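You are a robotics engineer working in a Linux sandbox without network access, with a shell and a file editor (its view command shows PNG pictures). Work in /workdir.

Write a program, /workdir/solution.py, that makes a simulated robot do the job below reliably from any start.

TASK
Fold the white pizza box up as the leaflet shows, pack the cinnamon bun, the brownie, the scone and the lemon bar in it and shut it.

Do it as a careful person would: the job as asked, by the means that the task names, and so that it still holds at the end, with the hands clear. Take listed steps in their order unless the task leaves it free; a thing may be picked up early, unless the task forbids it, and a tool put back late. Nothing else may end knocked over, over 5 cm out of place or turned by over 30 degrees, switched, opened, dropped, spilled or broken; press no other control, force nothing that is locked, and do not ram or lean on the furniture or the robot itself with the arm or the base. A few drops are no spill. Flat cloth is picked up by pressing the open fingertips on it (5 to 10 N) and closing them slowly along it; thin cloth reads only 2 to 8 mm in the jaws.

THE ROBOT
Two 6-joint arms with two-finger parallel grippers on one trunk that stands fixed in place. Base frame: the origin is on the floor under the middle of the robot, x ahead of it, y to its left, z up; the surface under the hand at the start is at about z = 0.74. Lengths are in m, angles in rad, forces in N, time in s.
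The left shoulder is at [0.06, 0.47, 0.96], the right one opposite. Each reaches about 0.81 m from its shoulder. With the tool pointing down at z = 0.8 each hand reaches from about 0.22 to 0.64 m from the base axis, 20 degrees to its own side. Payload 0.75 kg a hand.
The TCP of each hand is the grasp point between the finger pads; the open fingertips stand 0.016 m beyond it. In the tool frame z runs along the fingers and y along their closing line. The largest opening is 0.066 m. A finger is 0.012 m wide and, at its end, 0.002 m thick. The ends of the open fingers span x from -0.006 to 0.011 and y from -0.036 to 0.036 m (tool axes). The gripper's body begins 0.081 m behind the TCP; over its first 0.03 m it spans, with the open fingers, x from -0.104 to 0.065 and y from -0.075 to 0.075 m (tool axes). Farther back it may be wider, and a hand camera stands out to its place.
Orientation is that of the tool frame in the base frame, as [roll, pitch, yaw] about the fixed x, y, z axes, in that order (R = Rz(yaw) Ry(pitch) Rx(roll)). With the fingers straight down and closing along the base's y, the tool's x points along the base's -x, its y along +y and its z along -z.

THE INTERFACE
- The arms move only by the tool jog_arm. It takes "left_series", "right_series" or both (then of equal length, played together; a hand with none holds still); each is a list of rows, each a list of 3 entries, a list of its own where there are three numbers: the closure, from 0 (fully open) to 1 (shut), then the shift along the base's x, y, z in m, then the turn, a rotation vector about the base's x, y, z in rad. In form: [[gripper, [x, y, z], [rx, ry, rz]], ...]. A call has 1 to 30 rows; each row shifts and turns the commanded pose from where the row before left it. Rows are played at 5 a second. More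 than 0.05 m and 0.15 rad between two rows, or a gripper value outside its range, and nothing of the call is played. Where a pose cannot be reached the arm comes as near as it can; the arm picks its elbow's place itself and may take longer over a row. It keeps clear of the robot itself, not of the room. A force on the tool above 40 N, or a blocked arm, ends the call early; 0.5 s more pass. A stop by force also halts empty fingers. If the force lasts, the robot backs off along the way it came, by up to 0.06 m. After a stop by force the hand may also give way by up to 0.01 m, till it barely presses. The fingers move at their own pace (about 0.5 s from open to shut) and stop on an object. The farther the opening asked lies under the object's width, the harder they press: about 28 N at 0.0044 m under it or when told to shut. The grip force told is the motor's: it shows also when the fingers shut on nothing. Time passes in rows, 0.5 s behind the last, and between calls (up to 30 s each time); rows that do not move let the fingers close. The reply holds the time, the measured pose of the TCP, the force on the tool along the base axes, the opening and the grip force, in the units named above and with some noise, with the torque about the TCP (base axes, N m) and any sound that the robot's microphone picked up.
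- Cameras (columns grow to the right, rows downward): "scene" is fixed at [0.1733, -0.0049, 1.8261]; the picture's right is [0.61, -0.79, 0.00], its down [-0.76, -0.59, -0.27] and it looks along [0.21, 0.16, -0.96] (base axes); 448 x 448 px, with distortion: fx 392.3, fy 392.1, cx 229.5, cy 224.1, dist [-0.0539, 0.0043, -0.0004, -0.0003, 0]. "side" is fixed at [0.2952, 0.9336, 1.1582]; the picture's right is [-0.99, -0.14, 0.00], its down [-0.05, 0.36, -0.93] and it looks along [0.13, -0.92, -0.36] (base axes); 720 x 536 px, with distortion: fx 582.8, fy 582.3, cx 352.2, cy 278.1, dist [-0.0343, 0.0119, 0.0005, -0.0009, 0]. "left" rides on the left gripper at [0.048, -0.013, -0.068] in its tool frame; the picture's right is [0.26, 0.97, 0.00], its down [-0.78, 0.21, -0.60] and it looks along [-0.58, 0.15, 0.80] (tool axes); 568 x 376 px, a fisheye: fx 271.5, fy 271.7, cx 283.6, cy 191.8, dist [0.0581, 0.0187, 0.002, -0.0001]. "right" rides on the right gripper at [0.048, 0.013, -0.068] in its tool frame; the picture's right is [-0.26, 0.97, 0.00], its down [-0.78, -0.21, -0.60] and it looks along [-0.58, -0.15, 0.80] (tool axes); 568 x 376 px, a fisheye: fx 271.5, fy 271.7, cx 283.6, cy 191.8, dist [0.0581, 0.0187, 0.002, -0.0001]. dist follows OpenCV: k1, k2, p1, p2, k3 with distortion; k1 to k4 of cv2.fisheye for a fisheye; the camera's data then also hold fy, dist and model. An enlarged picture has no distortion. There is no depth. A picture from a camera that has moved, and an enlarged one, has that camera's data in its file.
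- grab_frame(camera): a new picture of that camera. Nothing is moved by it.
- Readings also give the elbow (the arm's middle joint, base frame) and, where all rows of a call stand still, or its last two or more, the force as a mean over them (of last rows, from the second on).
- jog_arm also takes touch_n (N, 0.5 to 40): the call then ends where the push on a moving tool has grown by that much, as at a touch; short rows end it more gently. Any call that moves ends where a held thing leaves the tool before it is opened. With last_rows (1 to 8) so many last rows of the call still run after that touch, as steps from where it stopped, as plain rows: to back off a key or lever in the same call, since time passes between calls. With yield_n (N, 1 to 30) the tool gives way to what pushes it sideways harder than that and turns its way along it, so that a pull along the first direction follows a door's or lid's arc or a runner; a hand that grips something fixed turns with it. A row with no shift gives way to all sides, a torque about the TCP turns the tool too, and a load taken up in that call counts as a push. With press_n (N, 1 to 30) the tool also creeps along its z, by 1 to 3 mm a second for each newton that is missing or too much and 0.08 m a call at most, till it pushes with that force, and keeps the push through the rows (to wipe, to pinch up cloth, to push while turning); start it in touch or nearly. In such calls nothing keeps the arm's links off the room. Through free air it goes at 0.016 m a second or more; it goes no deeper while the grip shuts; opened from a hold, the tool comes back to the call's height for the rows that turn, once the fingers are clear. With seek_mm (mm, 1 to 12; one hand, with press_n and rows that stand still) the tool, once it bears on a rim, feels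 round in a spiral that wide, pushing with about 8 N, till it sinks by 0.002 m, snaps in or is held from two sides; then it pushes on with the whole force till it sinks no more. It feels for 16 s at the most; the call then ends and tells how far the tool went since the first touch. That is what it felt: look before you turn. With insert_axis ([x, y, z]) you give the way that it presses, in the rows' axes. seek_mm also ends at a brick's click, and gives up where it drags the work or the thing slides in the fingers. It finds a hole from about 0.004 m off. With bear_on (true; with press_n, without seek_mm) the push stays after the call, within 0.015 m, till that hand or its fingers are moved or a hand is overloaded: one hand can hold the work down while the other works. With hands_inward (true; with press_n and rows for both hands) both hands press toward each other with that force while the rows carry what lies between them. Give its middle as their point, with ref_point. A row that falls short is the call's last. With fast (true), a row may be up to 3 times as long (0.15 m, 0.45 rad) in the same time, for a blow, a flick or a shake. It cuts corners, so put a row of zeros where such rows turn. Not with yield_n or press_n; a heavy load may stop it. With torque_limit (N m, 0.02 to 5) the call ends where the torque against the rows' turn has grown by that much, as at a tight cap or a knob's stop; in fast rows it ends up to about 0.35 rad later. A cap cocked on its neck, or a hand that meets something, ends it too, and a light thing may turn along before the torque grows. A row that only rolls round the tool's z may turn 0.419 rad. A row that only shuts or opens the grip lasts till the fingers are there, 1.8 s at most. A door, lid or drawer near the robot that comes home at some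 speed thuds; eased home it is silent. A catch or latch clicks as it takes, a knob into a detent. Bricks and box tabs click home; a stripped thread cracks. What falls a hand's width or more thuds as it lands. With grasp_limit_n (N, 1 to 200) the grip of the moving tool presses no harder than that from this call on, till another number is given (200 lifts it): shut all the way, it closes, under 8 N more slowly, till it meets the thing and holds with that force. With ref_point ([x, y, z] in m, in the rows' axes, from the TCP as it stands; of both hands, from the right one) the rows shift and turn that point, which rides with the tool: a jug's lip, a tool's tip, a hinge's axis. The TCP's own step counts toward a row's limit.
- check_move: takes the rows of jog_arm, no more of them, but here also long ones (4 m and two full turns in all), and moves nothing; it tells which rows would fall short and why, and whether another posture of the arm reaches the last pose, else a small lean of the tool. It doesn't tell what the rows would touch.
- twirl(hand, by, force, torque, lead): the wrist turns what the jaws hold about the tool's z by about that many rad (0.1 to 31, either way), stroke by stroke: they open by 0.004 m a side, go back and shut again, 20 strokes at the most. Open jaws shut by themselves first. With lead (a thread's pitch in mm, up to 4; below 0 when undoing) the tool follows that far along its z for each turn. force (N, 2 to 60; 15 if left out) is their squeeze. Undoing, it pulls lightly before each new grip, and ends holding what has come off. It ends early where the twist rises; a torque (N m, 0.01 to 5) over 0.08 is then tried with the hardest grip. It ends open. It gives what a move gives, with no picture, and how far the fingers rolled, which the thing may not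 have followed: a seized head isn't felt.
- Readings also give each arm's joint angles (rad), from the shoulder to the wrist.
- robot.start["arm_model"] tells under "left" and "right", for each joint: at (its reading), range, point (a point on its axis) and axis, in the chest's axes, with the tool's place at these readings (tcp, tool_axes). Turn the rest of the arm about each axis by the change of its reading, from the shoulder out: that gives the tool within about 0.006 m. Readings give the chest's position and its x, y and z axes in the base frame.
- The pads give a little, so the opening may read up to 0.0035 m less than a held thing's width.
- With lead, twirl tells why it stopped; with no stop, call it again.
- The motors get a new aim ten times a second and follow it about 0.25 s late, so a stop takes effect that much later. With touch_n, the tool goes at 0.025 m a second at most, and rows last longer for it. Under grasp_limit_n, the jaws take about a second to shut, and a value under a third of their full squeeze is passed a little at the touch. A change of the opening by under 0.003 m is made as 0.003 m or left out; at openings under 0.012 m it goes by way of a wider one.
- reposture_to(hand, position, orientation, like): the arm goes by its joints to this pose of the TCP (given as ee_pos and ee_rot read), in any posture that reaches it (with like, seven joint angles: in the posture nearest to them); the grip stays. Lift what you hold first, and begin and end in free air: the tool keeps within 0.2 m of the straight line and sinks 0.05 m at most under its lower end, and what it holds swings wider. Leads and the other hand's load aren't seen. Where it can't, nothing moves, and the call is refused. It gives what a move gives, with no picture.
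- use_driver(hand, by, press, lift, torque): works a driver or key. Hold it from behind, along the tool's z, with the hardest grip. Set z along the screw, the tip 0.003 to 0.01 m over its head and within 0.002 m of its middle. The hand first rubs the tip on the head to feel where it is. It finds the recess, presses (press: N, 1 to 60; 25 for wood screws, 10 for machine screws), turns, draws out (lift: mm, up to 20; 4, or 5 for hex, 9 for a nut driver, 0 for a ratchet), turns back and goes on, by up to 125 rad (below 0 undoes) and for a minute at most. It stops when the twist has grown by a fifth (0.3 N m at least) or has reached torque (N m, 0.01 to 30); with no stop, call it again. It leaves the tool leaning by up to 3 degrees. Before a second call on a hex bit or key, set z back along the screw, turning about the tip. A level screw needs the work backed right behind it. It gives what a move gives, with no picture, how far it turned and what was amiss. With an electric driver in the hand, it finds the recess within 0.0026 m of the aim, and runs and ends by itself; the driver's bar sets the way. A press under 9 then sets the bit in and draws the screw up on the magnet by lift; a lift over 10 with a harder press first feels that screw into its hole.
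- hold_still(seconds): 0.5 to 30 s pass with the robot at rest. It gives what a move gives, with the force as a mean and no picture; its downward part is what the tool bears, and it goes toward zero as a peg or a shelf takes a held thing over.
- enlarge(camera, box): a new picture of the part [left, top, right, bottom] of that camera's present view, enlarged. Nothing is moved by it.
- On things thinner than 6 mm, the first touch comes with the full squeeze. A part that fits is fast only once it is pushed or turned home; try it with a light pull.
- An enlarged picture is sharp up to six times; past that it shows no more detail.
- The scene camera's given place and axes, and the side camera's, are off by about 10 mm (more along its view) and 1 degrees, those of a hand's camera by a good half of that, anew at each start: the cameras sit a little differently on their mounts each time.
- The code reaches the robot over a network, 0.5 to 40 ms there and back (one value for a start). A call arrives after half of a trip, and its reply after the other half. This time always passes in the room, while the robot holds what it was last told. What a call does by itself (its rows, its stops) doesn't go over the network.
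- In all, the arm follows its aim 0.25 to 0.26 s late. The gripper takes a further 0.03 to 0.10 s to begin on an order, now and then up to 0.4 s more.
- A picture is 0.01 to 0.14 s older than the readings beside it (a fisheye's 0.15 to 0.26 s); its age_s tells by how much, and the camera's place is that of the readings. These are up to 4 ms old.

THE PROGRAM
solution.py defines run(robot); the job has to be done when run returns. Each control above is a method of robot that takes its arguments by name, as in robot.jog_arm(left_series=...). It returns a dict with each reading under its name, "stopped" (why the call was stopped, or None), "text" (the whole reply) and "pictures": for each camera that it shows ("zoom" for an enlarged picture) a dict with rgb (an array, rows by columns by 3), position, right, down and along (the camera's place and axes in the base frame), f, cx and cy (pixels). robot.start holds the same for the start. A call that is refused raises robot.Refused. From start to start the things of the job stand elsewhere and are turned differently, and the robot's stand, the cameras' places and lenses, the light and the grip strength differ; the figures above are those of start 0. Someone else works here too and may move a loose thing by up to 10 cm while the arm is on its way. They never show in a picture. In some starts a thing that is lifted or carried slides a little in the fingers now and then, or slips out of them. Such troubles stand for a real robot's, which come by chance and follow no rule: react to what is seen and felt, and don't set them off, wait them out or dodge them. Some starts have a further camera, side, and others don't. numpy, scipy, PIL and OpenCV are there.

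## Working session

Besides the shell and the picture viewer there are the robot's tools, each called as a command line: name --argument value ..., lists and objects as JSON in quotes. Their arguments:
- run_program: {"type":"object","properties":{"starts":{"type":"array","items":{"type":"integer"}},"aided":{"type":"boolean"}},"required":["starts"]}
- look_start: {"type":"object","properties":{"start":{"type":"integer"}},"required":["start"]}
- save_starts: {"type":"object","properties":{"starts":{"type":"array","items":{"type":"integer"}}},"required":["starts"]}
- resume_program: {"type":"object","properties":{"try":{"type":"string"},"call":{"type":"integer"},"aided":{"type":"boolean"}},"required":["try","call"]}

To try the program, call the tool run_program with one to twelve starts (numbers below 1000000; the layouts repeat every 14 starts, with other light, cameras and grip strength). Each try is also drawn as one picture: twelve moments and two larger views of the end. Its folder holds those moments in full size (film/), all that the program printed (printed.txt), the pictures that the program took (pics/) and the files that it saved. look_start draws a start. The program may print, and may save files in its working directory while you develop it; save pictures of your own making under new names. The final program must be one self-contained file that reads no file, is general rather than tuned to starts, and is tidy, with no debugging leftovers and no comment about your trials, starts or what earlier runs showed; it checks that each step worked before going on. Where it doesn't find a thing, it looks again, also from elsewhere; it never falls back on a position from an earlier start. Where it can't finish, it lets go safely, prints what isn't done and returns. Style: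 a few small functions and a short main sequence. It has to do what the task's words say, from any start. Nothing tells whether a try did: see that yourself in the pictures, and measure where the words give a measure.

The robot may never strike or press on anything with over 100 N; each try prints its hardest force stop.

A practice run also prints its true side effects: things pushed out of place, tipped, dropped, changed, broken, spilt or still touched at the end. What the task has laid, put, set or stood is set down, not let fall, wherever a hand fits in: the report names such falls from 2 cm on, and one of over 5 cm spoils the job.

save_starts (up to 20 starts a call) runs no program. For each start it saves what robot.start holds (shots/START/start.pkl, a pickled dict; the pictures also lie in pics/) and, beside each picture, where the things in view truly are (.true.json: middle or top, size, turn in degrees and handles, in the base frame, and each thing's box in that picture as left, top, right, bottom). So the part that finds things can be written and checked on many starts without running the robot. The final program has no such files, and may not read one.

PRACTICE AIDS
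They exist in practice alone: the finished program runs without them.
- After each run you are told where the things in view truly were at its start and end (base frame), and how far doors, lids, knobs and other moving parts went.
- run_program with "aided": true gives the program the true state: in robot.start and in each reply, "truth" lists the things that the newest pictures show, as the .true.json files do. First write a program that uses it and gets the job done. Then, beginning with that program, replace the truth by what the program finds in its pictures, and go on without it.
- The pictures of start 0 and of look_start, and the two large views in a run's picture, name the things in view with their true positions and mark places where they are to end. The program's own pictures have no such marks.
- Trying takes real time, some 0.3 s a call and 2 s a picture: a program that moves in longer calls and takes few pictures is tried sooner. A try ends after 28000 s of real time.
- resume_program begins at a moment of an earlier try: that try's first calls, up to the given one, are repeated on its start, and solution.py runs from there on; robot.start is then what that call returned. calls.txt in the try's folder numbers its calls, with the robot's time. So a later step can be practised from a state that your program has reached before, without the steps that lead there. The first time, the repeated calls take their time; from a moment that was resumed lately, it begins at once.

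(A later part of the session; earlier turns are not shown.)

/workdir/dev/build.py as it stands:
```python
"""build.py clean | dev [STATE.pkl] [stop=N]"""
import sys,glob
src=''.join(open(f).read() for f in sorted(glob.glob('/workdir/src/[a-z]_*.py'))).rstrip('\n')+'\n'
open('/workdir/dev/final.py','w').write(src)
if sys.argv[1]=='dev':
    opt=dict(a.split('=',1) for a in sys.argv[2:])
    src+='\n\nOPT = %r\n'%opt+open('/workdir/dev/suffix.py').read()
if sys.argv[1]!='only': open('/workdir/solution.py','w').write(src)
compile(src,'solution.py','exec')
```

```bash
cd /workdir && python3 dev/build.py clean && wc -l solution.py && sed -n 1,420p solution.py
```

```text
1739 solution.py
"""Fold the pizza box, pack the four pastries and shut the lid.

Lengths are in mm and forces in N. Angles are in degrees, except joint angles and rotation vectors.
In the box's own frame X runs across the tray, Y towards its front wall and Z up from the table.
"""
import re
from contextlib import suppress
from dataclasses import dataclass, field, replace
from functools import partial

import cv2
import numpy as np
from numpy.linalg import norm
from scipy.optimize import differential_evolution, least_squares
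from scipy.spatial.transform import Rotation

TABLE = 740.0
BOARD, BOARD_HALF = 10.0, 88.0  # thickness and half width of the board that the pastries lie on
SQUARE = np.array([(1, 1, 0), (1, -1, 0), (-1, -1, 0), (-1, 1, 0)])
X, Y, Z = np.eye(3)


class Failed(Exception):
    """A step did not work and trying again did not help."""


def sin(degrees):
    return np.sin(np.radians(degrees))


def cos(degrees):
    return np.cos(np.radians(degrees))


def unit(vector):
    return np.asarray(vector, float) / norm(vector)


def wrap(angle, period=360):
    return (angle + period / 2) % period - period / 2


def bearing(vector):
    return np.degrees(np.arctan2(vector[1], vector[0]))


def turn(vector):
    """The matrix of a rotation vector."""
    return cv2.Rodrigues(np.asarray(vector, float))[0]


def turn_vector(matrix):
    return Rotation.from_matrix(matrix).as_rotvec()


def yawed(degrees):
    return turn(np.radians(degrees) * Z)


def tool_axes(along, closing):
    """The tool frame with these directions of the fingers and of their closing line."""
    along = unit(along)
    closing = unit(closing - along * np.dot(closing, along))
    return np.c_[np.cross(closing, along), closing, along]


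def leaning(x, y, closing=X):
    """Fingers down, but with their tips ahead towards X and Y by these angles."""
    return tool_axes([sin(x) / cos(x), sin(y) / cos(y), -1], closing)


# ---------------------------------------------------------------- the box

CARD = 3.0
NEAR, FAR = -1, 1
FRONT, BACK = 1, -1


def named(kind, side, end=None):
    return {NEAR: 'near ', FAR: 'far '}[side] + {None: '', FRONT: 'front ', BACK: 'back '}[end] + kind


def blank_panels():
    """Each panel of the flat blank: its parent, its hinge's offset, its outward direction and its outline."""
    def mirrored(*half):
        return np.array([*half, *[(-x, y) for x, y in half[::-1]]])

    panels = {
        'floor': (None, 0, Y, mirrored((76.6, 81.6), (76.6, -81.6))),
        'front': ('floor', 81.6, Y, mirrored((78.1, 132.6), (78.1, 81.6))),
        'rim': ('front', 132.6, Y, mirrored((73.7, 139.4), (73.7, 132.6))),
        'inner': ('rim', 139.4, Y, mirrored((24, 187.9), (27, 190.9), (57, 190.9), (60, 187.9), (70.9, 187.9),
                                            (73.7, 139.4))),
        'back': ('floor', 81.6, -Y, mirrored((76.6, -81.6), (76.6, -132.4))),
        'lid': ('back', 132.4, -Y, mirrored((72.4, -132.4), (72.4, -285))),
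        'flap': ('lid', 285, -Y, mirrored((67.7, -285), (55.5, -329.4)))}
    wall = np.array([(76.6, 78.2), (127.6, 78.2), (127.6, -78.2), (76.6, -78.2)])
    ear = np.array([(79.7, 137.5), (115.6, 137.5), (125.7, 117.3), (125.7, 78.2), (79.7, 78.2)])
    wing = np.array([(72.4, -139.3), (80, -141.1), (88.5, -146.4), (96, -154.5), (105.5, -168.3), (115.1, -186.6),
                     (115.1, -263.3), (72.4, -280.1)])[::-1]
    for side in (NEAR, FAR):
        panels[named('side', side)] = ('floor', 76.6, side * X, (wall * (side, 1))[::side])
        panels[named('wing', side)] = ('lid', 72.2, side * X, (wing * (side, 1))[::-side])
        for end in (FRONT, BACK):
            panels[named('ear', side, end)] = (named('side', side), 78.2, end * Y, (ear * (side, end))[::side * end])
    return panels


PANELS = blank_panels()


def on_blank(point):
    return any(cv2.pointPolygonTest(outline.astype('f4'), tuple(point), False) >= 0 for *_, outline in PANELS.values())


def edges_of(outline):
    """Start, run and outward normal of each edge of an outline."""
    run = np.roll(outline, -1, 0) - outline
    return outline, run, run[:, ::-1] * (-1, 1) / norm(run, axis=1)[:, None]


def blank_border():
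    """Points along the upper edge of the flat blank's border, and their outward normals."""
    points, normals = [], []
    for *_, outline in PANELS.values():
        for start, run, normal in zip(*edges_of(outline)):
            length = norm(run)
            for point in [start + run * u / length for u in np.arange(3, length - 2, 4)]:
                if not any(on_blank(point + gap * normal) for gap in (1, 4, 8)):
                    points.append([*point, CARD])
                    normals.append([*normal, 0])
    return np.array(points), np.array(normals)


BORDER, BORDER_NORMALS = blank_border()
CUT_EDGES = {name: [k for k, (start, run, normal) in enumerate(zip(*edges_of(outline)))
                    if not on_blank(start + run / 2 + 0.8 * normal)] for name, (*_, outline) in PANELS.items()}


class Frame:
    """Where a thing stands on the table: x, y and yaw."""

    def __init__(self, pose):
        self.pose = np.array(pose, float)

    def axes(self):
        return yawed(self.pose[2])

    def world(self, points):
        return np.asarray(points) @ self.axes().T + [*self.pose[:2], TABLE]

    def local(self, points):
        return (points - self.world([0, 0, 0])) @ self.axes()


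class Box(Frame):
    """The box: its pose, how far it is tipped over its front edge and how its creases are bent."""

    def __init__(self, pose):
        super().__init__(pose)
        self.tip = 0.0
        self.angle = dict.fromkeys(PANELS, 0.0)

    def altered(self, pose=None, **angles):
        other = Box(self.pose if pose is None else pose)
        other.tip = angles.pop('tip', self.tip)
        other.angle = {**self.angle, **angles}
        return other

    def axes(self):
        return yawed(self.pose[2]) @ turn(-np.radians(self.tip) * X)

    def world(self, points):
        edge = 83 * Y
        return super().world(points - edge) + yawed(self.pose[2]) @ edge

    def frames(self):
        """For each panel, the rotation and shift that take the flat blank's points into the box's frame."""
        frames = {'floor': (np.eye(3), np.zeros(3))}
        for name, (parent, offset, out, _) in PANELS.items():
            if parent:
                hinge = offset * out + CARD / 2 * Z
                bend = turn(np.radians(self.angle[name]) * np.array([out[1], -out[0], 0]))
                rotation, shift = frames[parent]
                frames[name] = rotation @ bend, rotation @ (hinge - bend @ hinge) + shift
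        return frames

    def on(self, panel, point):
        rotation, shift = self.frames()[panel]
        return rotation @ point + shift


# ---------------------------------------------------------------- vision

def blurred(image, sigma):
    return cv2.GaussianBlur(image.astype('f4'), (0, 0), sigma)


def patch(size):
    return np.ones((int(size), int(size)), 'u1')


def sample(image, pixels):
    pixels = np.clip(pixels, -1e4, 1e4).astype('f4')
    return cv2.remap(image, pixels[..., 0], pixels[..., 1], cv2.INTER_LINEAR)


class View:
    """A picture and its camera. `card` is 1 on white card, -1 on anything coloured and 0 on the dark robot."""

    def __init__(self, picture):
        self.lens = picture
        self.eye = 1000 * np.array(picture['position'])
        self.axes = Rotation.from_matrix(np.c_[picture['right'], picture['down'], picture['along']]).as_matrix()
        self.rgb = blurred(picture['rgb'], 0.7) + 6
        blue = self.rgb[..., 2]
        warmth = np.log(self.rgb[..., 0] / blue)
        palest_wood = max(0.3, np.percentile(warmth, 4) + 0.27)
        wood = (warmth > palest_wood) & (warmth < palest_wood + 0.47)
        wood |= not wood.any()
        self.warmth = warmth - np.median(warmth[wood])
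        card = np.clip(np.minimum(-0.24 - self.warmth, self.warmth + 0.95) / 0.1, -1, 1)
        self.card = np.minimum(card, np.clip((blue / np.median(blue[wood]) - 1.0) / 0.25, 0, 1))

    def project(self, points, error=np.zeros(6)):
        x, y, z = np.moveaxis((points - self.eye - error[:3]) @ turn(error[3:]) @ self.axes, -1, 0)
        lens, k, off = self.lens, self.lens.get('dist'), np.hypot(x, y) + 1e-9
        if lens.get('model') == 'fisheye':
            angle = np.arctan2(off, z)
            radius = angle * np.polyval([k[3], k[2], k[1], k[0], 1], np.minimum(angle, 1.3) ** 2)
        else:
            radius = off / np.maximum(z, 1)
            if k is not None:
                radius = radius * np.polyval([k[1], k[0], 1], np.minimum(radius, 1) ** 2)
        return np.stack([lens['cx'] + lens['f'] * radius * x / off,
                         lens['cy'] + lens.get('fy', lens['f']) * radius * y / off], -1)

    def border_in_picture(self, points, outward, reach):
        """Where the card really ends near these border points: pixels, normals and which of them were found."""
        pixels = self.project(points)
        normals = (self.project(points + np.cross(outward, Z)) - pixels)[:, ::-1] * (1, -1)
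        normals *= np.sign(np.sum(normals * (self.project(points + outward) - pixels), 1))[:, None]
        normals /= norm(normals, axis=1)[:, None] + 1e-9
        steps = np.arange(-reach - 3, reach + 3.1, 0.5)
        line = pixels[:, None] + steps[:, None] * normals[:, None]
        card, blue = sample(self.card, line), sample(self.rgb[..., 2], line)
        steps, drop = steps[6:-6], blue[:, 5:-7] - blue[:, 7:-5]
        strength = drop * (card[:, :-12] > 0.5) * (card[:, 12:] < -0.5) * np.exp(-0.5 * (steps / reach) ** 2)
        rows, best = np.arange(len(points)), np.clip(strength.argmax(1), 1, len(steps) - 2)
        before, peak, after = (drop[rows, best + k] for k in (-1, 0, 1))
        offset = steps[best] + np.clip(0.25 * (before - after) / (before - 2 * peak + after - 1e-6), -0.5, 0.5)
        return pixels + offset[:, None] * normals, normals, strength[rows, best] > 3

    def align(self, box, reaches):
        """Correct the camera's place by the flat blank's border. Tells whether enough of that fits."""
        points, outward = box.world(BORDER), BORDER_NORMALS @ box.axes().T
        for reach in reaches:
            pixels, normals, found = self.border_in_picture(points, outward, reach)

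            def misfit(error):
                across = np.sum((self.project(points[found], error) - pixels[found]) * normals[found], 1)
                return np.r_[across, error[:3] * 0.02, error[3:] * 10]

            fit = least_squares(misfit, np.zeros(6), loss='cauchy', f_scale=reach / 6, x_scale=[200] * 3 + [1] * 3,
                                max_nfev=20)
            self.eye, self.axes = self.eye + fit.x[:3], turn(fit.x[3:]) @ self.axes
        fitting = outward[found][np.abs(fit.fun[:-6]) < 1]
        return len(fitting) > max(60, 0.8 * found.sum()) and np.linalg.eigvalsh(fitting.T @ fitting)[1] > 12


class Plan:
    """A square of a level plane as a view shows it, in steps of so many mm: x along the columns, y down the rows."""

    def __init__(self, view, centre, half, step):
        self.view, self.step = view, step
        self.corner = np.array(centre, float) - [half, half, 0]
        y, x = np.mgrid[0:2 * half:step, 0:2 * half:step]
        self.points = self.corner + np.stack([x, y, 0 * x], -1)
        self.pixels = view.project(self.points)
        self.card = self.take(view.card)

    def take(self, image):
        return sample(image, self.pixels)

    def project(self, points):
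        eye = self.view.eye
        rays = points - eye
        return (eye - self.corner + rays * (self.corner[2] - eye[2]) / np.minimum(rays[:, 2:], -5))[:, :2] / self.step

    def draw(self, box):
        """The box's white faces and, in black, its cut edges."""
        image = np.zeros(self.card.shape, 'u1')
        axes, origin, layers = box.axes(), box.world([0, 0, 0]), []
        for name, (rotation, shift) in box.frames().items():
            rotation = axes @ rotation
            under = PANELS[name][3] @ rotation[:, :2].T + axes @ shift + origin
            faces = np.array([under, under + CARD * rotation[:, 2]])
            layers.append((under[:, 2].mean(), name, faces, int(rotation[:, 2] @ (self.view.eye - under[0]) > 0)))
        for _, name, faces, seen in sorted(layers, key=lambda layer: layer[0]):
            faces = np.round(16 * self.project(faces.reshape(-1, 3))).astype('i4').reshape(2, -1, 2)
            strips = np.stack([faces[0], np.roll(faces[0], -1, 0), np.roll(faces[1], -1, 0), faces[1]], 1)
            for k, strip in enumerate(strips):
                cv2.fillConvexPoly(image, strip, 0 if k in CUT_EDGES[name] else 1, cv2.LINE_8, 4)
            cv2.fillPoly(image, [faces[seen]], 1, cv2.LINE_8, 4)
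        return image

    def support(self, box):
        """The area of card that the box explains, less what it wrongly covers."""
        return float(np.vdot(self.draw(box).astype('f4'), self.card)) * self.step ** 2

    def mismatch(self, box):
        """The share of the box's outline along which the picture contradicts it."""
        drawn = blurred(cv2.morphologyEx(self.draw(box), cv2.MORPH_CLOSE, patch(7)), 4 / self.step)
        band = (np.abs(drawn - 0.5) > 0.15) & (np.abs(drawn - 0.5) < 0.45)
        agreement = (np.sign(drawn - 0.5) * self.card)[band]
        return (np.sum(agreement < -0.5) + 30) / (np.sum(np.abs(agreement) > 0.5) + 30)


def search_box(view, box, half, yaws):
    """The box moved to where its outline fits best, within so many mm and among these yaws."""
    plan = Plan(view, [*box.pose[:2], TABLE], half + 400, 5)
    matches, margin = [], half // 5
    for yaw in yaws:
        drawn = plan.draw(box.altered([*box.pose[:2], yaw])).astype('f4')
        pattern = (drawn - 0.8 * cv2.dilate(drawn, patch(9)))[margin:-margin, margin:-margin]
        _, score, _, spot = cv2.minMaxLoc(cv2.matchTemplate(plan.card, pattern, cv2.TM_CCORR))
        matches.append((score, *(box.pose[:2] + 5 * (np.array(spot) - margin)), yaw))
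    return box.altered(max(matches)[1:])


def fit_box(plan, box, ranges, slack=20):
    """Fit the box's pose, and the creases that have a range given, to the plan. What is hidden stays as expected."""
    expected = np.r_[box.pose, [np.clip(box.angle[name], low + 1, high - 1) for name, (low, high) in ranges.items()]]
    bounds = [(value - room, value + room) for value, room in zip(box.pose, (slack, slack, slack / 2))]

    def model(values):
        return box.altered(values[:3], **dict(zip(ranges, values[3:])))

    def cost(values):
        return np.abs(values - expected).sum() - plan.support(model(values))

    best = differential_evolution(cost, bounds + list(ranges.values()), x0=expected, popsize=7, maxiter=40,
                                  mutation=(0.4, 0.9), tol=0, atol=4, seed=0, polish=False).x
    for k, (low, high) in enumerate(ranges.values(), 3):
        best = min([best] + [np.r_[best[:k], angle, best[k + 1:]] for angle in np.arange(low, high, 1.5)], key=cost)
    return model(best)


@dataclass
class Pastry:
    """`seen` is the height of the outline that shows, `period` the turn after which it looks the same,
    `sure` the least score at which it counts as found and `spot` its place in the tray."""
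    name: str
    length: float
    width: float
    seen: float
    period: float
    sure: float
    spot: tuple


PASTRIES = [Pastry('cinnamon bun', 54, 54, 8, 0, 0.62, (-26, -42)),
            Pastry('lemon bar', 56, 38, 17, 180, 0.51, (35, -37)),
            Pastry('brownie', 48, 48, 12, 90, 0.6, (-30, 25)),
            Pastry('scone', 49, 49, 23, 0, 0.7, (30, 27))]


def pastry_patterns(pastry, yaw, step):
    """What the pastry's top looks like: on wood and, for the white lemon bar, on card too."""
    reach = int((pastry.length / 2 + 8) / step)
    y, x = step * np.mgrid[-reach:reach + 1, -reach:reach + 1]
    along, across = x * cos(yaw) + y * sin(yaw), y * cos(yaw) - x * sin(yaw)
    outside = (np.maximum(abs(along) - pastry.length / 2, abs(across) - pastry.width / 2) if pastry.period
               else np.hypot(x, y) - pastry.width / 2 + 2 * (pastry.name == 'scone'))
    top, icing = (np.clip(0.5 - (outside + inset) / step, 0, 1).astype('f4') for inset in (0, 2.5))
    return [top - 2 * icing, top - icing] if pastry.name == 'lemon bar' else [top]


def pastry_cues(plan, pastry):
    """The colour in which the pastry's outline shows best, and how much each spot looks like its middle."""
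    def stands_out(image):
        return (blurred(image, 7 / step) - blurred(image, 35 / step)) / 0.06

    step = plan.step
    red, green, blue = np.moveaxis(np.log(np.maximum(plan.take(plan.view.rgb), 6)), -1, 0)
    yellow = cv2.medianBlur(green - blue, 3)
    cocoa = cv2.morphologyEx(blurred(red - green - 0.6 * yellow, 1), cv2.MORPH_CLOSE, patch(5))
    grain = blurred(np.abs(blurred(green, 1 / step) - blurred(green, 3 / step)), 6 / step) / 0.015
    grain_all_over = cv2.erode(grain, patch(20 / step))
    rimmed = (cv2.dilate(yellow, patch(50 / step)) - blurred(yellow, 7 / step)) / 0.3
    image, likeness = {'cinnamon bun': (yellow, np.minimum(stands_out(yellow), grain_all_over - 1)),
                       'scone': (yellow, np.minimum(stands_out(yellow), 2 - grain)),
                       'brownie': (cocoa, stands_out(cocoa) * 1.1),
                       'lemon bar': (np.minimum(yellow, np.median(yellow) + 0.4), rimmed)}[pastry.name]
    return image, np.clip(likeness, 0, 1)


def find_pastry(view, pastry, centre, half, foot, step=1.5, taken=()):
    """How well the pastry fits (up to 1), its foot's middle and its yaw, if it stands `foot` above the table."""
    plan = Plan(view, [*centre[:2], TABLE + foot + pastry.seen], half + 40, step)
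    image, likeness = pastry_cues(plan, pastry)
    for other in taken:
        likeness[norm(plan.points - other, axis=-1) < 42] = 0
    matches = []
    for yaw in np.arange(0, pastry.period or 1, 5):
        for pattern in pastry_patterns(pastry, yaw, step):
            edge = len(pattern) // 2
            scores = cv2.matchTemplate(image, pattern, cv2.TM_CCOEFF_NORMED) * likeness[edge:-edge, edge:-edge]
            _, score, _, (column, row) = cv2.minMaxLoc(scores)
            matches.append((score, *plan.points[row + edge, column + edge, :2], yaw))
    score, x, y, yaw = max(matches)
    return score, np.array([x, y, TABLE + foot]), yaw


def find_board(view, near):
    """The board within 11 cm of a point, by its edges: it is paler than the table."""
    plan = Plan(view, [*near[:2], TABLE + BOARD], 240, 2)
    green = np.log(np.maximum(plan.take(view.rgb[..., 1]), 6))
    edges = np.clip(green - blurred(green, 4), -0.05, 0.05) / 0.05
    matches = []
```

```bash
cd /workdir && sed -n 420,860p solution.py
```

```text
    matches = []
    for yaw in np.arange(0, 90, 1.5):
        square = np.abs(Frame([*near[:2], yaw]).local(plan.points[55:-55, 55:-55])[..., :2]).max(-1) < BOARD_HALF
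        pattern = square - blurred(square, 4)
        _, score, _, spot = cv2.minMaxLoc(cv2.matchTemplate(edges, pattern / np.abs(pattern).sum(), cv2.TM_CCORR))
        matches.append((score, *(near[:2] + 2 * (np.array(spot) - 55)), yaw))
    if max(matches)[0] < 0.33:
        raise Failed('the board is not to be seen')
    return Frame(max(matches)[1:])

# ---------------------------------------------------------------- the arms

HANDS = ('left', 'right')
UPPER_ARM, FOREARM, HAND = np.hypot(59.55, 300), 300, 199.7
CROOK = np.arctan2(59.55, 300)
TOOL_ON_WRIST = turn(np.pi / 2 * Y)
JOINT_RANGE = np.array([[-3.05, -1.815, 0.42, -3.05, -1.83, -3.05], [3.05, 1.2, 3.1, 3.05, 2.199, 3.05]])
JOINT_FRICTION = np.array([3, 14, 11, 4, 3, 7]) * 1e-3  # rad by which a joint trails
JOINT_STIFFNESS = np.array([80, 220, 200, 65, 100, 30]) * 1e3  # N mm per rad
JOINT_SAG = np.array([0, 2.7, 2.5, 15, 11, 0]) * 1e-6  # rad per N mm of the arm's own weight
FULL_OPENING = 66


def angle_opposite(side, first, second):
    """A triangle's angle from its sides."""
    return np.arccos((first ** 2 + second ** 2 - side ** 2) / (2 * first * second))


@dataclass
class Aim:
    """Where a fingertip (-1 or 1, or 0 for midway between them) is to be, and the force that it is to exert."""
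    point: np.ndarray
    axes: np.ndarray
    opening: float = 0
    finger: float = 0
    force: np.ndarray = field(default_factory=lambda: np.zeros(3))

    def lever(self):
        return self.axes @ [4, self.finger * self.opening / 2, 16]

    def tcp(self):
        return self.point - self.lever()

    def toward(self, other, share):
        blend = {name: getattr(self, name) + share * (getattr(other, name) - getattr(self, name))
                 for name in ('point', 'opening', 'finger', 'force')}
        return Aim(axes=turn(share * turn_vector(other.axes @ self.axes.T)) @ self.axes, **blend)

    def steps_to(self, other, speed, spin):
        """How many steps of a fifth of a second the way takes."""
        return int(np.ceil(max(5 * norm(other.tcp() - self.tcp()) / speed,
                               5 * norm(turn_vector(other.axes @ self.axes.T)) / spin,
                               abs(other.opening - self.opening) / 22, norm(other.force - self.force) / 5, 0.5)))

    def moved(self, shift):
        """The shifted aim, without force."""
        return Aim(self.point + shift, self.axes, self.opening, self.finger)


def aim(box, point, axes, opening=0, finger=0, force=(0, 0, 0)):
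    """An aim given in the box's frame. Its height is that of the fingertip's lowest corner."""
    corner = 5.5 * abs(axes[2, 0]) + 1.5 * abs(axes[2, 1])
    return Aim(box.world(point + corner * Z), box.axes() @ axes, opening, finger, yawed(box.pose[2]) @ force)


class Arm:
    """One arm's kinematics. `errors` are its joints' offsets, its shoulder's shift and turn, and its camera's."""

    def __init__(self, name, reply):
        self.name, self.side = name, 1 if name == 'left' else -1
        self.shoulder = np.array([60, 470 * self.side, 960.0])
        self.signs = np.array([-1, 1, 1, -1, 1, -1]) if name == 'left' else np.ones(6)
        self.errors, self.heading = np.zeros(18), np.zeros(6)
        self.read(reply)
        self.restart(self.joints, self.opening)

    def read(self, reply):
        self.joints = np.delete(reply[self.name + '_joint angles'], 2) * self.signs
        self.opening = 1000 * reply[self.name + '_opening']

    def restart(self, commanded, opening):
        """Go on from where the arm is, with these joint angles as the robot's last command."""
        self.commanded, self.wanted, self.sent = self.chain(commanded)[:2], self.joints, self.joints
        tcp, axes = self.tool(self.joints)
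        self.aim = Aim(tcp + axes @ [4, 0, 16], axes, opening)

    def chain(self, joints):
        """The nominal TCP and tool axes, and a point on each joint's axis and its direction."""
        waist = turn(joints[0] * Z)
        elbow = self.shoulder + waist @ turn((joints[1] + CROOK) * Y) @ Z * UPPER_ARM
        forearm = waist @ turn((joints[1] + joints[2] - np.pi / 2) * Y)
        wrist = elbow + forearm[:, 0] * FOREARM
        bent = forearm @ turn(joints[3] * X) @ turn(joints[4] * Y)
        axes = bent @ turn(joints[5] * X) @ TOOL_ON_WRIST
        return (wrist + axes[:, 2] * HAND, axes, np.array([self.shoulder, self.shoulder, elbow, wrist, wrist, wrist]),
                np.array([Z, waist[:, 1], waist[:, 1], forearm[:, 0], bent[:, 1], bent[:, 0]]))

    def tool(self, joints):
        """The true TCP and tool axes at these readings."""
        tcp, axes, *_ = self.chain(joints + self.errors[:6])
        lean = turn(self.errors[9:12])
        return self.shoulder + self.errors[6:9] + lean @ (tcp - self.shoulder), lean @ axes

    def camera(self, joints, eye, axes):
        """The true place and axes of the hand's camera, from those that are given at these readings."""
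        (given_tcp, given, *_), (tcp, true) = self.chain(joints), self.tool(joints)
        return (tcp + true @ (given.T @ (eye - given_tcp) + self.errors[12:15]),
                true @ turn(self.errors[15:]) @ given.T @ axes)

    def solve(self, goal):
        """The joint readings that meet the aim, or None."""
        lean = turn(self.errors[9:12])
        axes = lean.T @ goal.axes
        wrist = lean.T @ (goal.tcp() - self.shoulder - self.errors[6:9]) - axes[:, 2] * HAND
        span = norm(wrist)
        if not 50 < span < UPPER_ARM + FOREARM:
            return None
        waist = np.arctan2(wrist[1], wrist[0])
        lift = np.arccos(wrist[2] / span) - angle_opposite(FOREARM, UPPER_ARM, span) - CROOK
        elbow = np.pi - angle_opposite(span, UPPER_ARM, FOREARM) + CROOK
        rest = (turn(waist * Z) @ turn((lift + elbow - np.pi / 2) * Y)).T @ axes @ TOOL_ON_WRIST.T
        joints = np.array([waist, lift, elbow, np.arctan2(rest[1, 0], -rest[2, 0]),
                           np.arccos(np.clip(rest[0, 0], -1, 1)), np.arctan2(rest[0, 1], rest[0, 2])]) - self.errors[:6]
        return joints if (joints > JOINT_RANGE[0]).all() and (joints < JOINT_RANGE[1]).all() else None

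    def reaches(self, *goals):
        return all(self.solve(goal) is not None for goal in goals)

    def meet(self, goal):
        """The joint readings for the aim, and that aim. If need be, the hand leans a little towards its shoulder."""
        axis = unit(np.cross(goal.axes[:, 2], goal.point - self.shoulder))
        for lean in np.radians(np.arange(0, 10, 0.25)):
            leant = replace(goal, axes=turn(lean * axis) @ goal.axes)
            joints = self.solve(leant)
            if joints is not None:
                return joints, leant
        raise Failed(f'the {self.name} hand cannot reach {goal.point.round()}')

    def give(self, joints, force, torque):
        """How far the joints give way under a load at the TCP, and under the arm's own weight."""
        tcp, axes, points, lines = self.chain(joints)
        masses = [(points[1] + points[2]) / 2, (points[2] + points[3]) / 2, points[3] + axes @ [-20, 0, 100]]
        weight = sum(np.cross(lines, mass - points)[:, 2] * (np.arange(6) < borne) * newtons
                     for mass, borne, newtons in zip(masses, (2, 4, 6), (7.85, 8.83, 8.34)))
        return (np.cross(lines, tcp - points) @ force + lines @ torque) / JOINT_STIFFNESS, JOINT_SAG * weight

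    def command(self, joints, goal):
        """The pose to ask for, so that in spite of friction and sag the arm comes to these joint angles."""
        push, sag = self.give(joints, goal.force, np.cross(goal.lever(), goal.force))
        self.heading = np.clip(self.heading + (joints + push - self.sent) / 0.001, -1, 1)
        self.wanted, self.sent, self.aim = joints, joints + push, goal
        return self.chain(self.sent + sag + JOINT_FRICTION * self.heading)[:2]

    def command_after_stop(self):
        """A stop changes the robot's command to the one that keeps the arm where it is."""
        return self.joints + self.give(self.joints, np.zeros(3), np.zeros(3))[1]

    def lag(self):
        """Where the fingertip is, from where it should be."""
        tcp, axes = self.tool(self.joints)
        return tcp + replace(self.aim, axes=axes).lever() - self.aim.point

    def aside(self):
        return Aim(np.array([240, 450 * self.side, TABLE + 290]), leaning(6, 0), self.aim.opening)


class Arms:
    """Moves both arms through aims."""

    def __init__(self, robot):
        self.robot = robot
        self.arms = {hand: Arm(hand, robot.start) for hand in HANDS}
        self.left, self.right = self.arms.values()

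    def call(self, control, **arguments):
        reply = getattr(self.robot, control)(**arguments)
        if 'left_opening' in reply:
            for arm in self.arms.values():
                arm.read(reply)
        return reply

    def wait(self, seconds):
        self.call('hold_still', seconds=seconds)

    def reposture(self, hand, goal):
        """Go by the robot's own planning; afterwards its command is known exactly."""
        arm = self.arms[hand]
        joints, _ = arm.meet(goal)
        tcp, axes, *_ = arm.chain(joints)
        self.call('reposture_to', hand=hand, position=(tcp / 1000).tolist(),
                  orientation=Rotation.from_matrix(axes).as_euler('xyz').tolist(),
                  like=np.insert(joints * arm.signs, 2, 0).tolist())
        arm.restart(joints, arm.aim.opening)

    def rows_to(self, poses):
        """The rows that take each hand's command to its next pose."""
        moves = {hand: (tcp - self.arms[hand].commanded[0], turn_vector(axes @ self.arms[hand].commanded[1].T))
                 for hand, (tcp, axes, _) in poses.items()}
        count = 1 + int(max(max(norm(shift) / 49, norm(spin) / 0.147) for shift, spin in moves.values()))
        row = {}
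        for hand, (shift, spin) in moves.items():
            *self.arms[hand].commanded, opening = poses[hand]
            row[hand + '_series'] = [float(np.clip(1 - opening / FULL_OPENING, 0, 1)),
                                     (shift / count / 1000).tolist(), (spin / count).tolist()]
        return [row] * count

    def play(self, steps, grip=None, carrying=False):
        """Send the steps. Card that leaves the fingers only interrupts them; any other stop is a failure."""
        poses = [{hand: (*self.arms[hand].command(joints, goal), goal.opening) for hand, (joints, goal) in step.items()}
                 for step in steps]
        while poses:
            rows, done = [], []
            while len(set(done)) < len(poses) and len(rows) < 26:
                rows += self.rows_to(poses[len(set(done))])
                done += [len(set(done))] * (len(rows) - len(done))
            series = {key: [row[key] for row in rows] for key in rows[0]}
            reply = self.call('jog_arm', **series, **({'grasp_limit_n': grip} if grip else {}))
            if not reply['stopped']:
                poses = poses[done[-1] + 1:]
                continue
            idle = {hand: (*arm.commanded, arm.aim.opening) for hand, arm in self.arms.items()}
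            row = re.search(r'row (\d+)', reply['text'])
            self.wait(1)
            for arm in self.arms.values():
                arm.commanded = arm.chain(arm.command_after_stop())[:2]
            if carrying or 'left the tool' not in reply['stopped'] or not row:
                for arm in self.arms.values():
                    arm.restart(arm.command_after_stop(), arm.aim.opening)
                raise Failed(reply['stopped'])
            poses = [{**idle, **pose} for pose in poses[done[min(int(row[1]), len(done)) - 1]:]]

    def go(self, speed=100, spin=0.7, grip=None, carrying=False, **ways):
        """Move the named hands together, straight from aim to aim, at up to these mm/s and rad/s."""
        ways = {hand: way if isinstance(way, list) else [way] for hand, way in ways.items()}
        steps, starts = [], {hand: self.arms[hand].aim for hand in ways}
        for k in range(max(map(len, ways.values()))):
            ends = {hand: way[min(k, len(way) - 1)] for hand, way in ways.items()}
            count = max(starts[hand].steps_to(ends[hand], speed, spin) for hand in ways)
            for share in np.arange(1, count + 1) / count:
                steps.append({hand: self.arms[hand].meet(starts[hand].toward(ends[hand], share)) for hand in ways})
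            starts = ends
        self.play(steps, grip, carrying)

    def swing(self, **goals):
        """Move the named hands through free air, evenly in each joint."""
        ways = {hand: (self.arms[hand].wanted, *self.arms[hand].meet(goal)) for hand, goal in goals.items()}
        count = 2 + int(max(max(np.abs(end - start).max() / 0.12, norm(goal.tcp() - self.arms[hand].aim.tcp()) / 40)
                            for hand, (start, end, goal) in ways.items()))
        self.play([{hand: (start + share * (end - start), goal) for hand, (start, end, goal) in ways.items()}
                   for share in np.arange(1, count + 1) / count])

    def rise(self, *hands, height=80):
        """Stop pushing and go straight up to at least this height over the table."""
        def way(now):
            return [now.moved(0), now.moved(max(0, TABLE + height - now.point[2]) * Z)]

        self.go(150, **{hand: way(self.arms[hand].aim) for hand in hands})

    def step_aside(self, *hands):
        self.swing(**{hand: self.arms[hand].aside() for hand in hands})
        for hand in hands:
            self.reposture(hand, self.arms[hand].aside())


# ---------------------------------------------------------------- finding things and calibrating

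SHOTS = {  # fingertips in the blank's frame, lean towards X and Y, direction of the closing line
    'left': [((60, 150, 100), 10, -15, -60), ((50, 260, 120), 15, -10, -30), ((0, 320, 140), 0, 0, 0),
             ((0, 190, 100), 0, -10, 0), ((-20, 120, 90), -10, -30, 0), ((-60, 250, 110), -10, -10, 35),
             ((-70, 140, 100), 12, 0, 90), ((-60, 130, 110), 0, -27, 90), ((-30, 110, 110), 0, -20, 140),
             ((0, 80, 100), 0, -40, 180)],
    'right': [((70, -20, 100), -7, 10, 0), ((0, 40, 110), 0, 15, 0), ((-70, -20, 100), 7, 0, 0),
              ((0, -150, 100), 0, 15, 0), ((20, -200, 110), 30, 0, -20), ((0, -150, 120), 0, 45, 0),
              ((-50, -40, 120), 0, 40, 90), ((-70, -220, 110), 0, 15, 90), ((-20, -230, 110), -25, 0, 130),
              ((0, -260, 110), 0, 0, 170)]}


class Bot(Arms):
    """The arms, the scene camera and what is known of the box and of what stands around it."""

    def __init__(self, robot):
        super().__init__(robot)
        self.scene = View(robot.start['pictures']['scene'])
        self.box = Box([400, -50, 0])
        self.board = self.board_home = self.on_table = self.map = None

    def aim(self, *arguments, **more):
        return aim(self.box, *arguments, **more)

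    def scene_view(self, centre=None, size=0):
        """A picture of the scene camera: all of it, or enlarged to about this size around a point."""
        if centre is None:
            picture = self.call('grab_frame', camera='scene')['pictures']['scene']
        else:
            limits = np.array(self.scene.rgb.shape[1::-1])
            half = np.minimum(size / 2 * self.scene.lens['f'] / norm(centre - self.scene.eye), limits / 2)
            middle = np.clip(self.scene.project(centre), half, limits - half)
            frame = np.r_[middle - half, middle + half].astype(int).tolist()
            picture = self.call('enlarge', camera='scene', box=frame)['pictures']['zoom']
        view = View(picture)
        view.eye, view.axes = self.scene.eye, self.scene.axes
        return view

    def hand_view(self, hand):
        """A picture of a hand's camera, with its corrected place, and the place that was given."""
        self.wait(0.5)
        view, arm = View(self.call('grab_frame', camera=hand)['pictures'][hand]), self.arms[hand]
        given = arm.joints, view.eye, view.axes
        view.eye, view.axes = arm.camera(*given)
        return view, given

    def look(self, ranges={}, slack=20, **expected):
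        """Measure the box anew, and the creases that have a range given. Tells how far it had moved."""
        before = self.box = self.box.altered(**expected)
        corners = before.world([before.on('flap', -329 * Y), before.on('inner', 190 * Y), 90 * Y, -90 * Y])
        middle, size = (corners.min(0) + corners.max(0)) / 2, norm(np.ptp(corners, axis=0)) / 2 + 170
        for search in (False, True):
            if search:
                self.box = search_box(self.scene_view(), before, 180, before.pose[2] + np.arange(-60, 61, 5))
            view = self.scene_view(middle + [*(self.box.pose - before.pose)[:2], 0], size + 110)
            plan = Plan(view, self.box.world([0, before.local(middle)[1], 0]), size, 1.2)
            self.box = fit_box(plan, self.box, ranges, slack)
            if plan.mismatch(self.box) < (0.33 if search else 0.25):
                return norm((self.box.pose - before.pose) * (1, 1, 2))
        self.box = before
        raise Failed('the box does not look as it should')

    def follow(self, **expected):
        """A look in the middle of a step. Where the hands hide too much of the box, the last measure stands."""
        try:
            return self.look(**expected)
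        except Failed:
            return 0

    def confirm(self):
        """A last look, with the hands about to touch the box."""
        if self.look() > 20:
            raise Failed('the box has been moved')

    def angle(self, crease):
        return self.box.angle[crease]


def find_blank(bot):
    """Clear the view, find the flat blank and correct the scene camera's height and tilt by it."""
    for hand, arm in bot.arms.items():
        bot.reposture(hand, arm.aside())
    bot.box = search_box(bot.scene_view(), Box([400, -50, 0]), 300, range(-180, 180, 5))
    middle = bot.box.world([0, -70, 0])
    view = bot.scene_view(middle, 620)
    bot.box = fit_box(Plan(view, middle, 310, 1.5), bot.box, {})
    if not view.align(bot.box, (6, 3, 2)):
        return False
    bot.scene.eye, bot.scene.axes, bot.on_table = view.eye, view.axes, bot.box.world(BORDER)
    return True


def place_camera(view, box):
    """Correct a hand camera's place by the flat blank: roughly by its area, then by its border."""
    seen = fit_box(Plan(view, box.world([0, -70, 0]), 380, 4), box, {}, 70)
    spin = yawed(box.pose[2] - seen.pose[2])
    view.eye, view.axes = box.world([0, 0, 0]) + spin @ (view.eye - seen.world([0, 0, 0])), spin @ view.axes
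    return view.align(box, (50, 25, 12, 6, 3, 2))


def fit_arms(bot, shots):
    """Fit the arms' errors, and the scene camera's place along the table, to the hand cameras' pictures."""
    spread = np.r_[25, 25, 0.02, np.tile(np.repeat([0.1, 0.1, 10, 0.02, 8, 0.015], 3), 2)]
    origin = bot.box.world([0, 0, 0])

    def misfit(scaled):
        values = scaled * spread
        bot.left.errors, bot.right.errors = values[3:].reshape(2, -1)
        spin, rows = turn(values[2] * Z), [scaled]
        for arm, given, view in shots:
            eye, axes = arm.camera(*given)
            twist = turn_vector(spin @ view.axes @ axes.T)
            shift = origin + spin @ (view.eye - origin) + [*values[:2], 0] - eye
            rows += [shift + np.cross(twist, 90 * axes[:, 2]), 100 * twist]
        return np.concatenate(rows)

    best = np.zeros(len(spread))
    for _ in range(5):
        best = least_squares(misfit, best, loss='soft_l1', max_nfev=15).x
        residuals = norm(misfit(best)[len(spread):].reshape(-1, 6), axis=1)
        if residuals.max() < 1.5:
            break
        del shots[residuals.argmax()]
    x, y, spin = (best * spread)[:3]
    bot.scene.eye = origin + turn(spin * Z) @ (bot.scene.eye - origin) + [x, y, 0]
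    bot.scene.axes = turn(spin * Z) @ bot.scene.axes
    bot.box.pose += [x, y, np.degrees(spin)]
    bot.on_table += [x, y, 0]
    if bot.board_home:
        bot.board_home.pose[:2] += x, y
    return residuals.max()


def calibrate(bot):
    """Look at the flat blank from many poses of each hand, to learn where the fingertips truly are."""
    bot.step_aside(*HANDS)
    bot.look()
    shots = []
    for hand, arm in bot.arms.items():
        for point, lean_x, lean_y, closing in SHOTS[hand]:
            goal = bot.aim(point, leaning(lean_x, lean_y, yawed(closing) @ X), FULL_OPENING)
            if arm.reaches(goal):
                bot.swing(**{hand: goal})
                view, given = bot.hand_view(hand)
                if place_camera(view, bot.box):
                    shots.append((arm, given, view))
        bot.step_aside(hand)
        if sum(shot[0] is arm for shot in shots) < 5:
            return False
    return bot.look() < 2.5 and fit_arms(bot, shots) < 1.5


def find_pastries(bot, view):
    """The middle of the pastries. Look closely where the view seems to show one, till most of them are seen there."""
    for first in PASTRIES[2:] + PASTRIES[:2]:
        centre = find_pastry(view, first, [450, 50], 500, BOARD, 2.5)[1]
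        close = bot.scene_view(centre, 440)
        found = [find_pastry(close, pastry, centre, 150, BOARD) for pastry in PASTRIES]
        feet = [foot for score, foot, _ in found if score > 0.6]
        if len(feet) >= 3:
            return np.mean(feet, 0)
    raise Failed('the pastries are not to be seen')


def distance_from(mask):
    """How far each pixel lies outside the mask; negative inside."""
    return cv2.distanceTransform(1 - mask, cv2.DIST_L2, 5) - cv2.distanceTransform(mask, cv2.DIST_L2, 5)


def survey(bot):
    """Map how far each spot is from the things on the table, and how far inside the area that they have lain on."""
    bot.step_aside(*HANDS)
    bot.look()
    plan = Plan(bot.scene_view(), [450, 0, TABLE], 700, 4)
    bot.board = find_board(plan.view, find_pastries(bot, plan.view))
    board = bot.board.world(BOARD_HALF * SQUARE)
```

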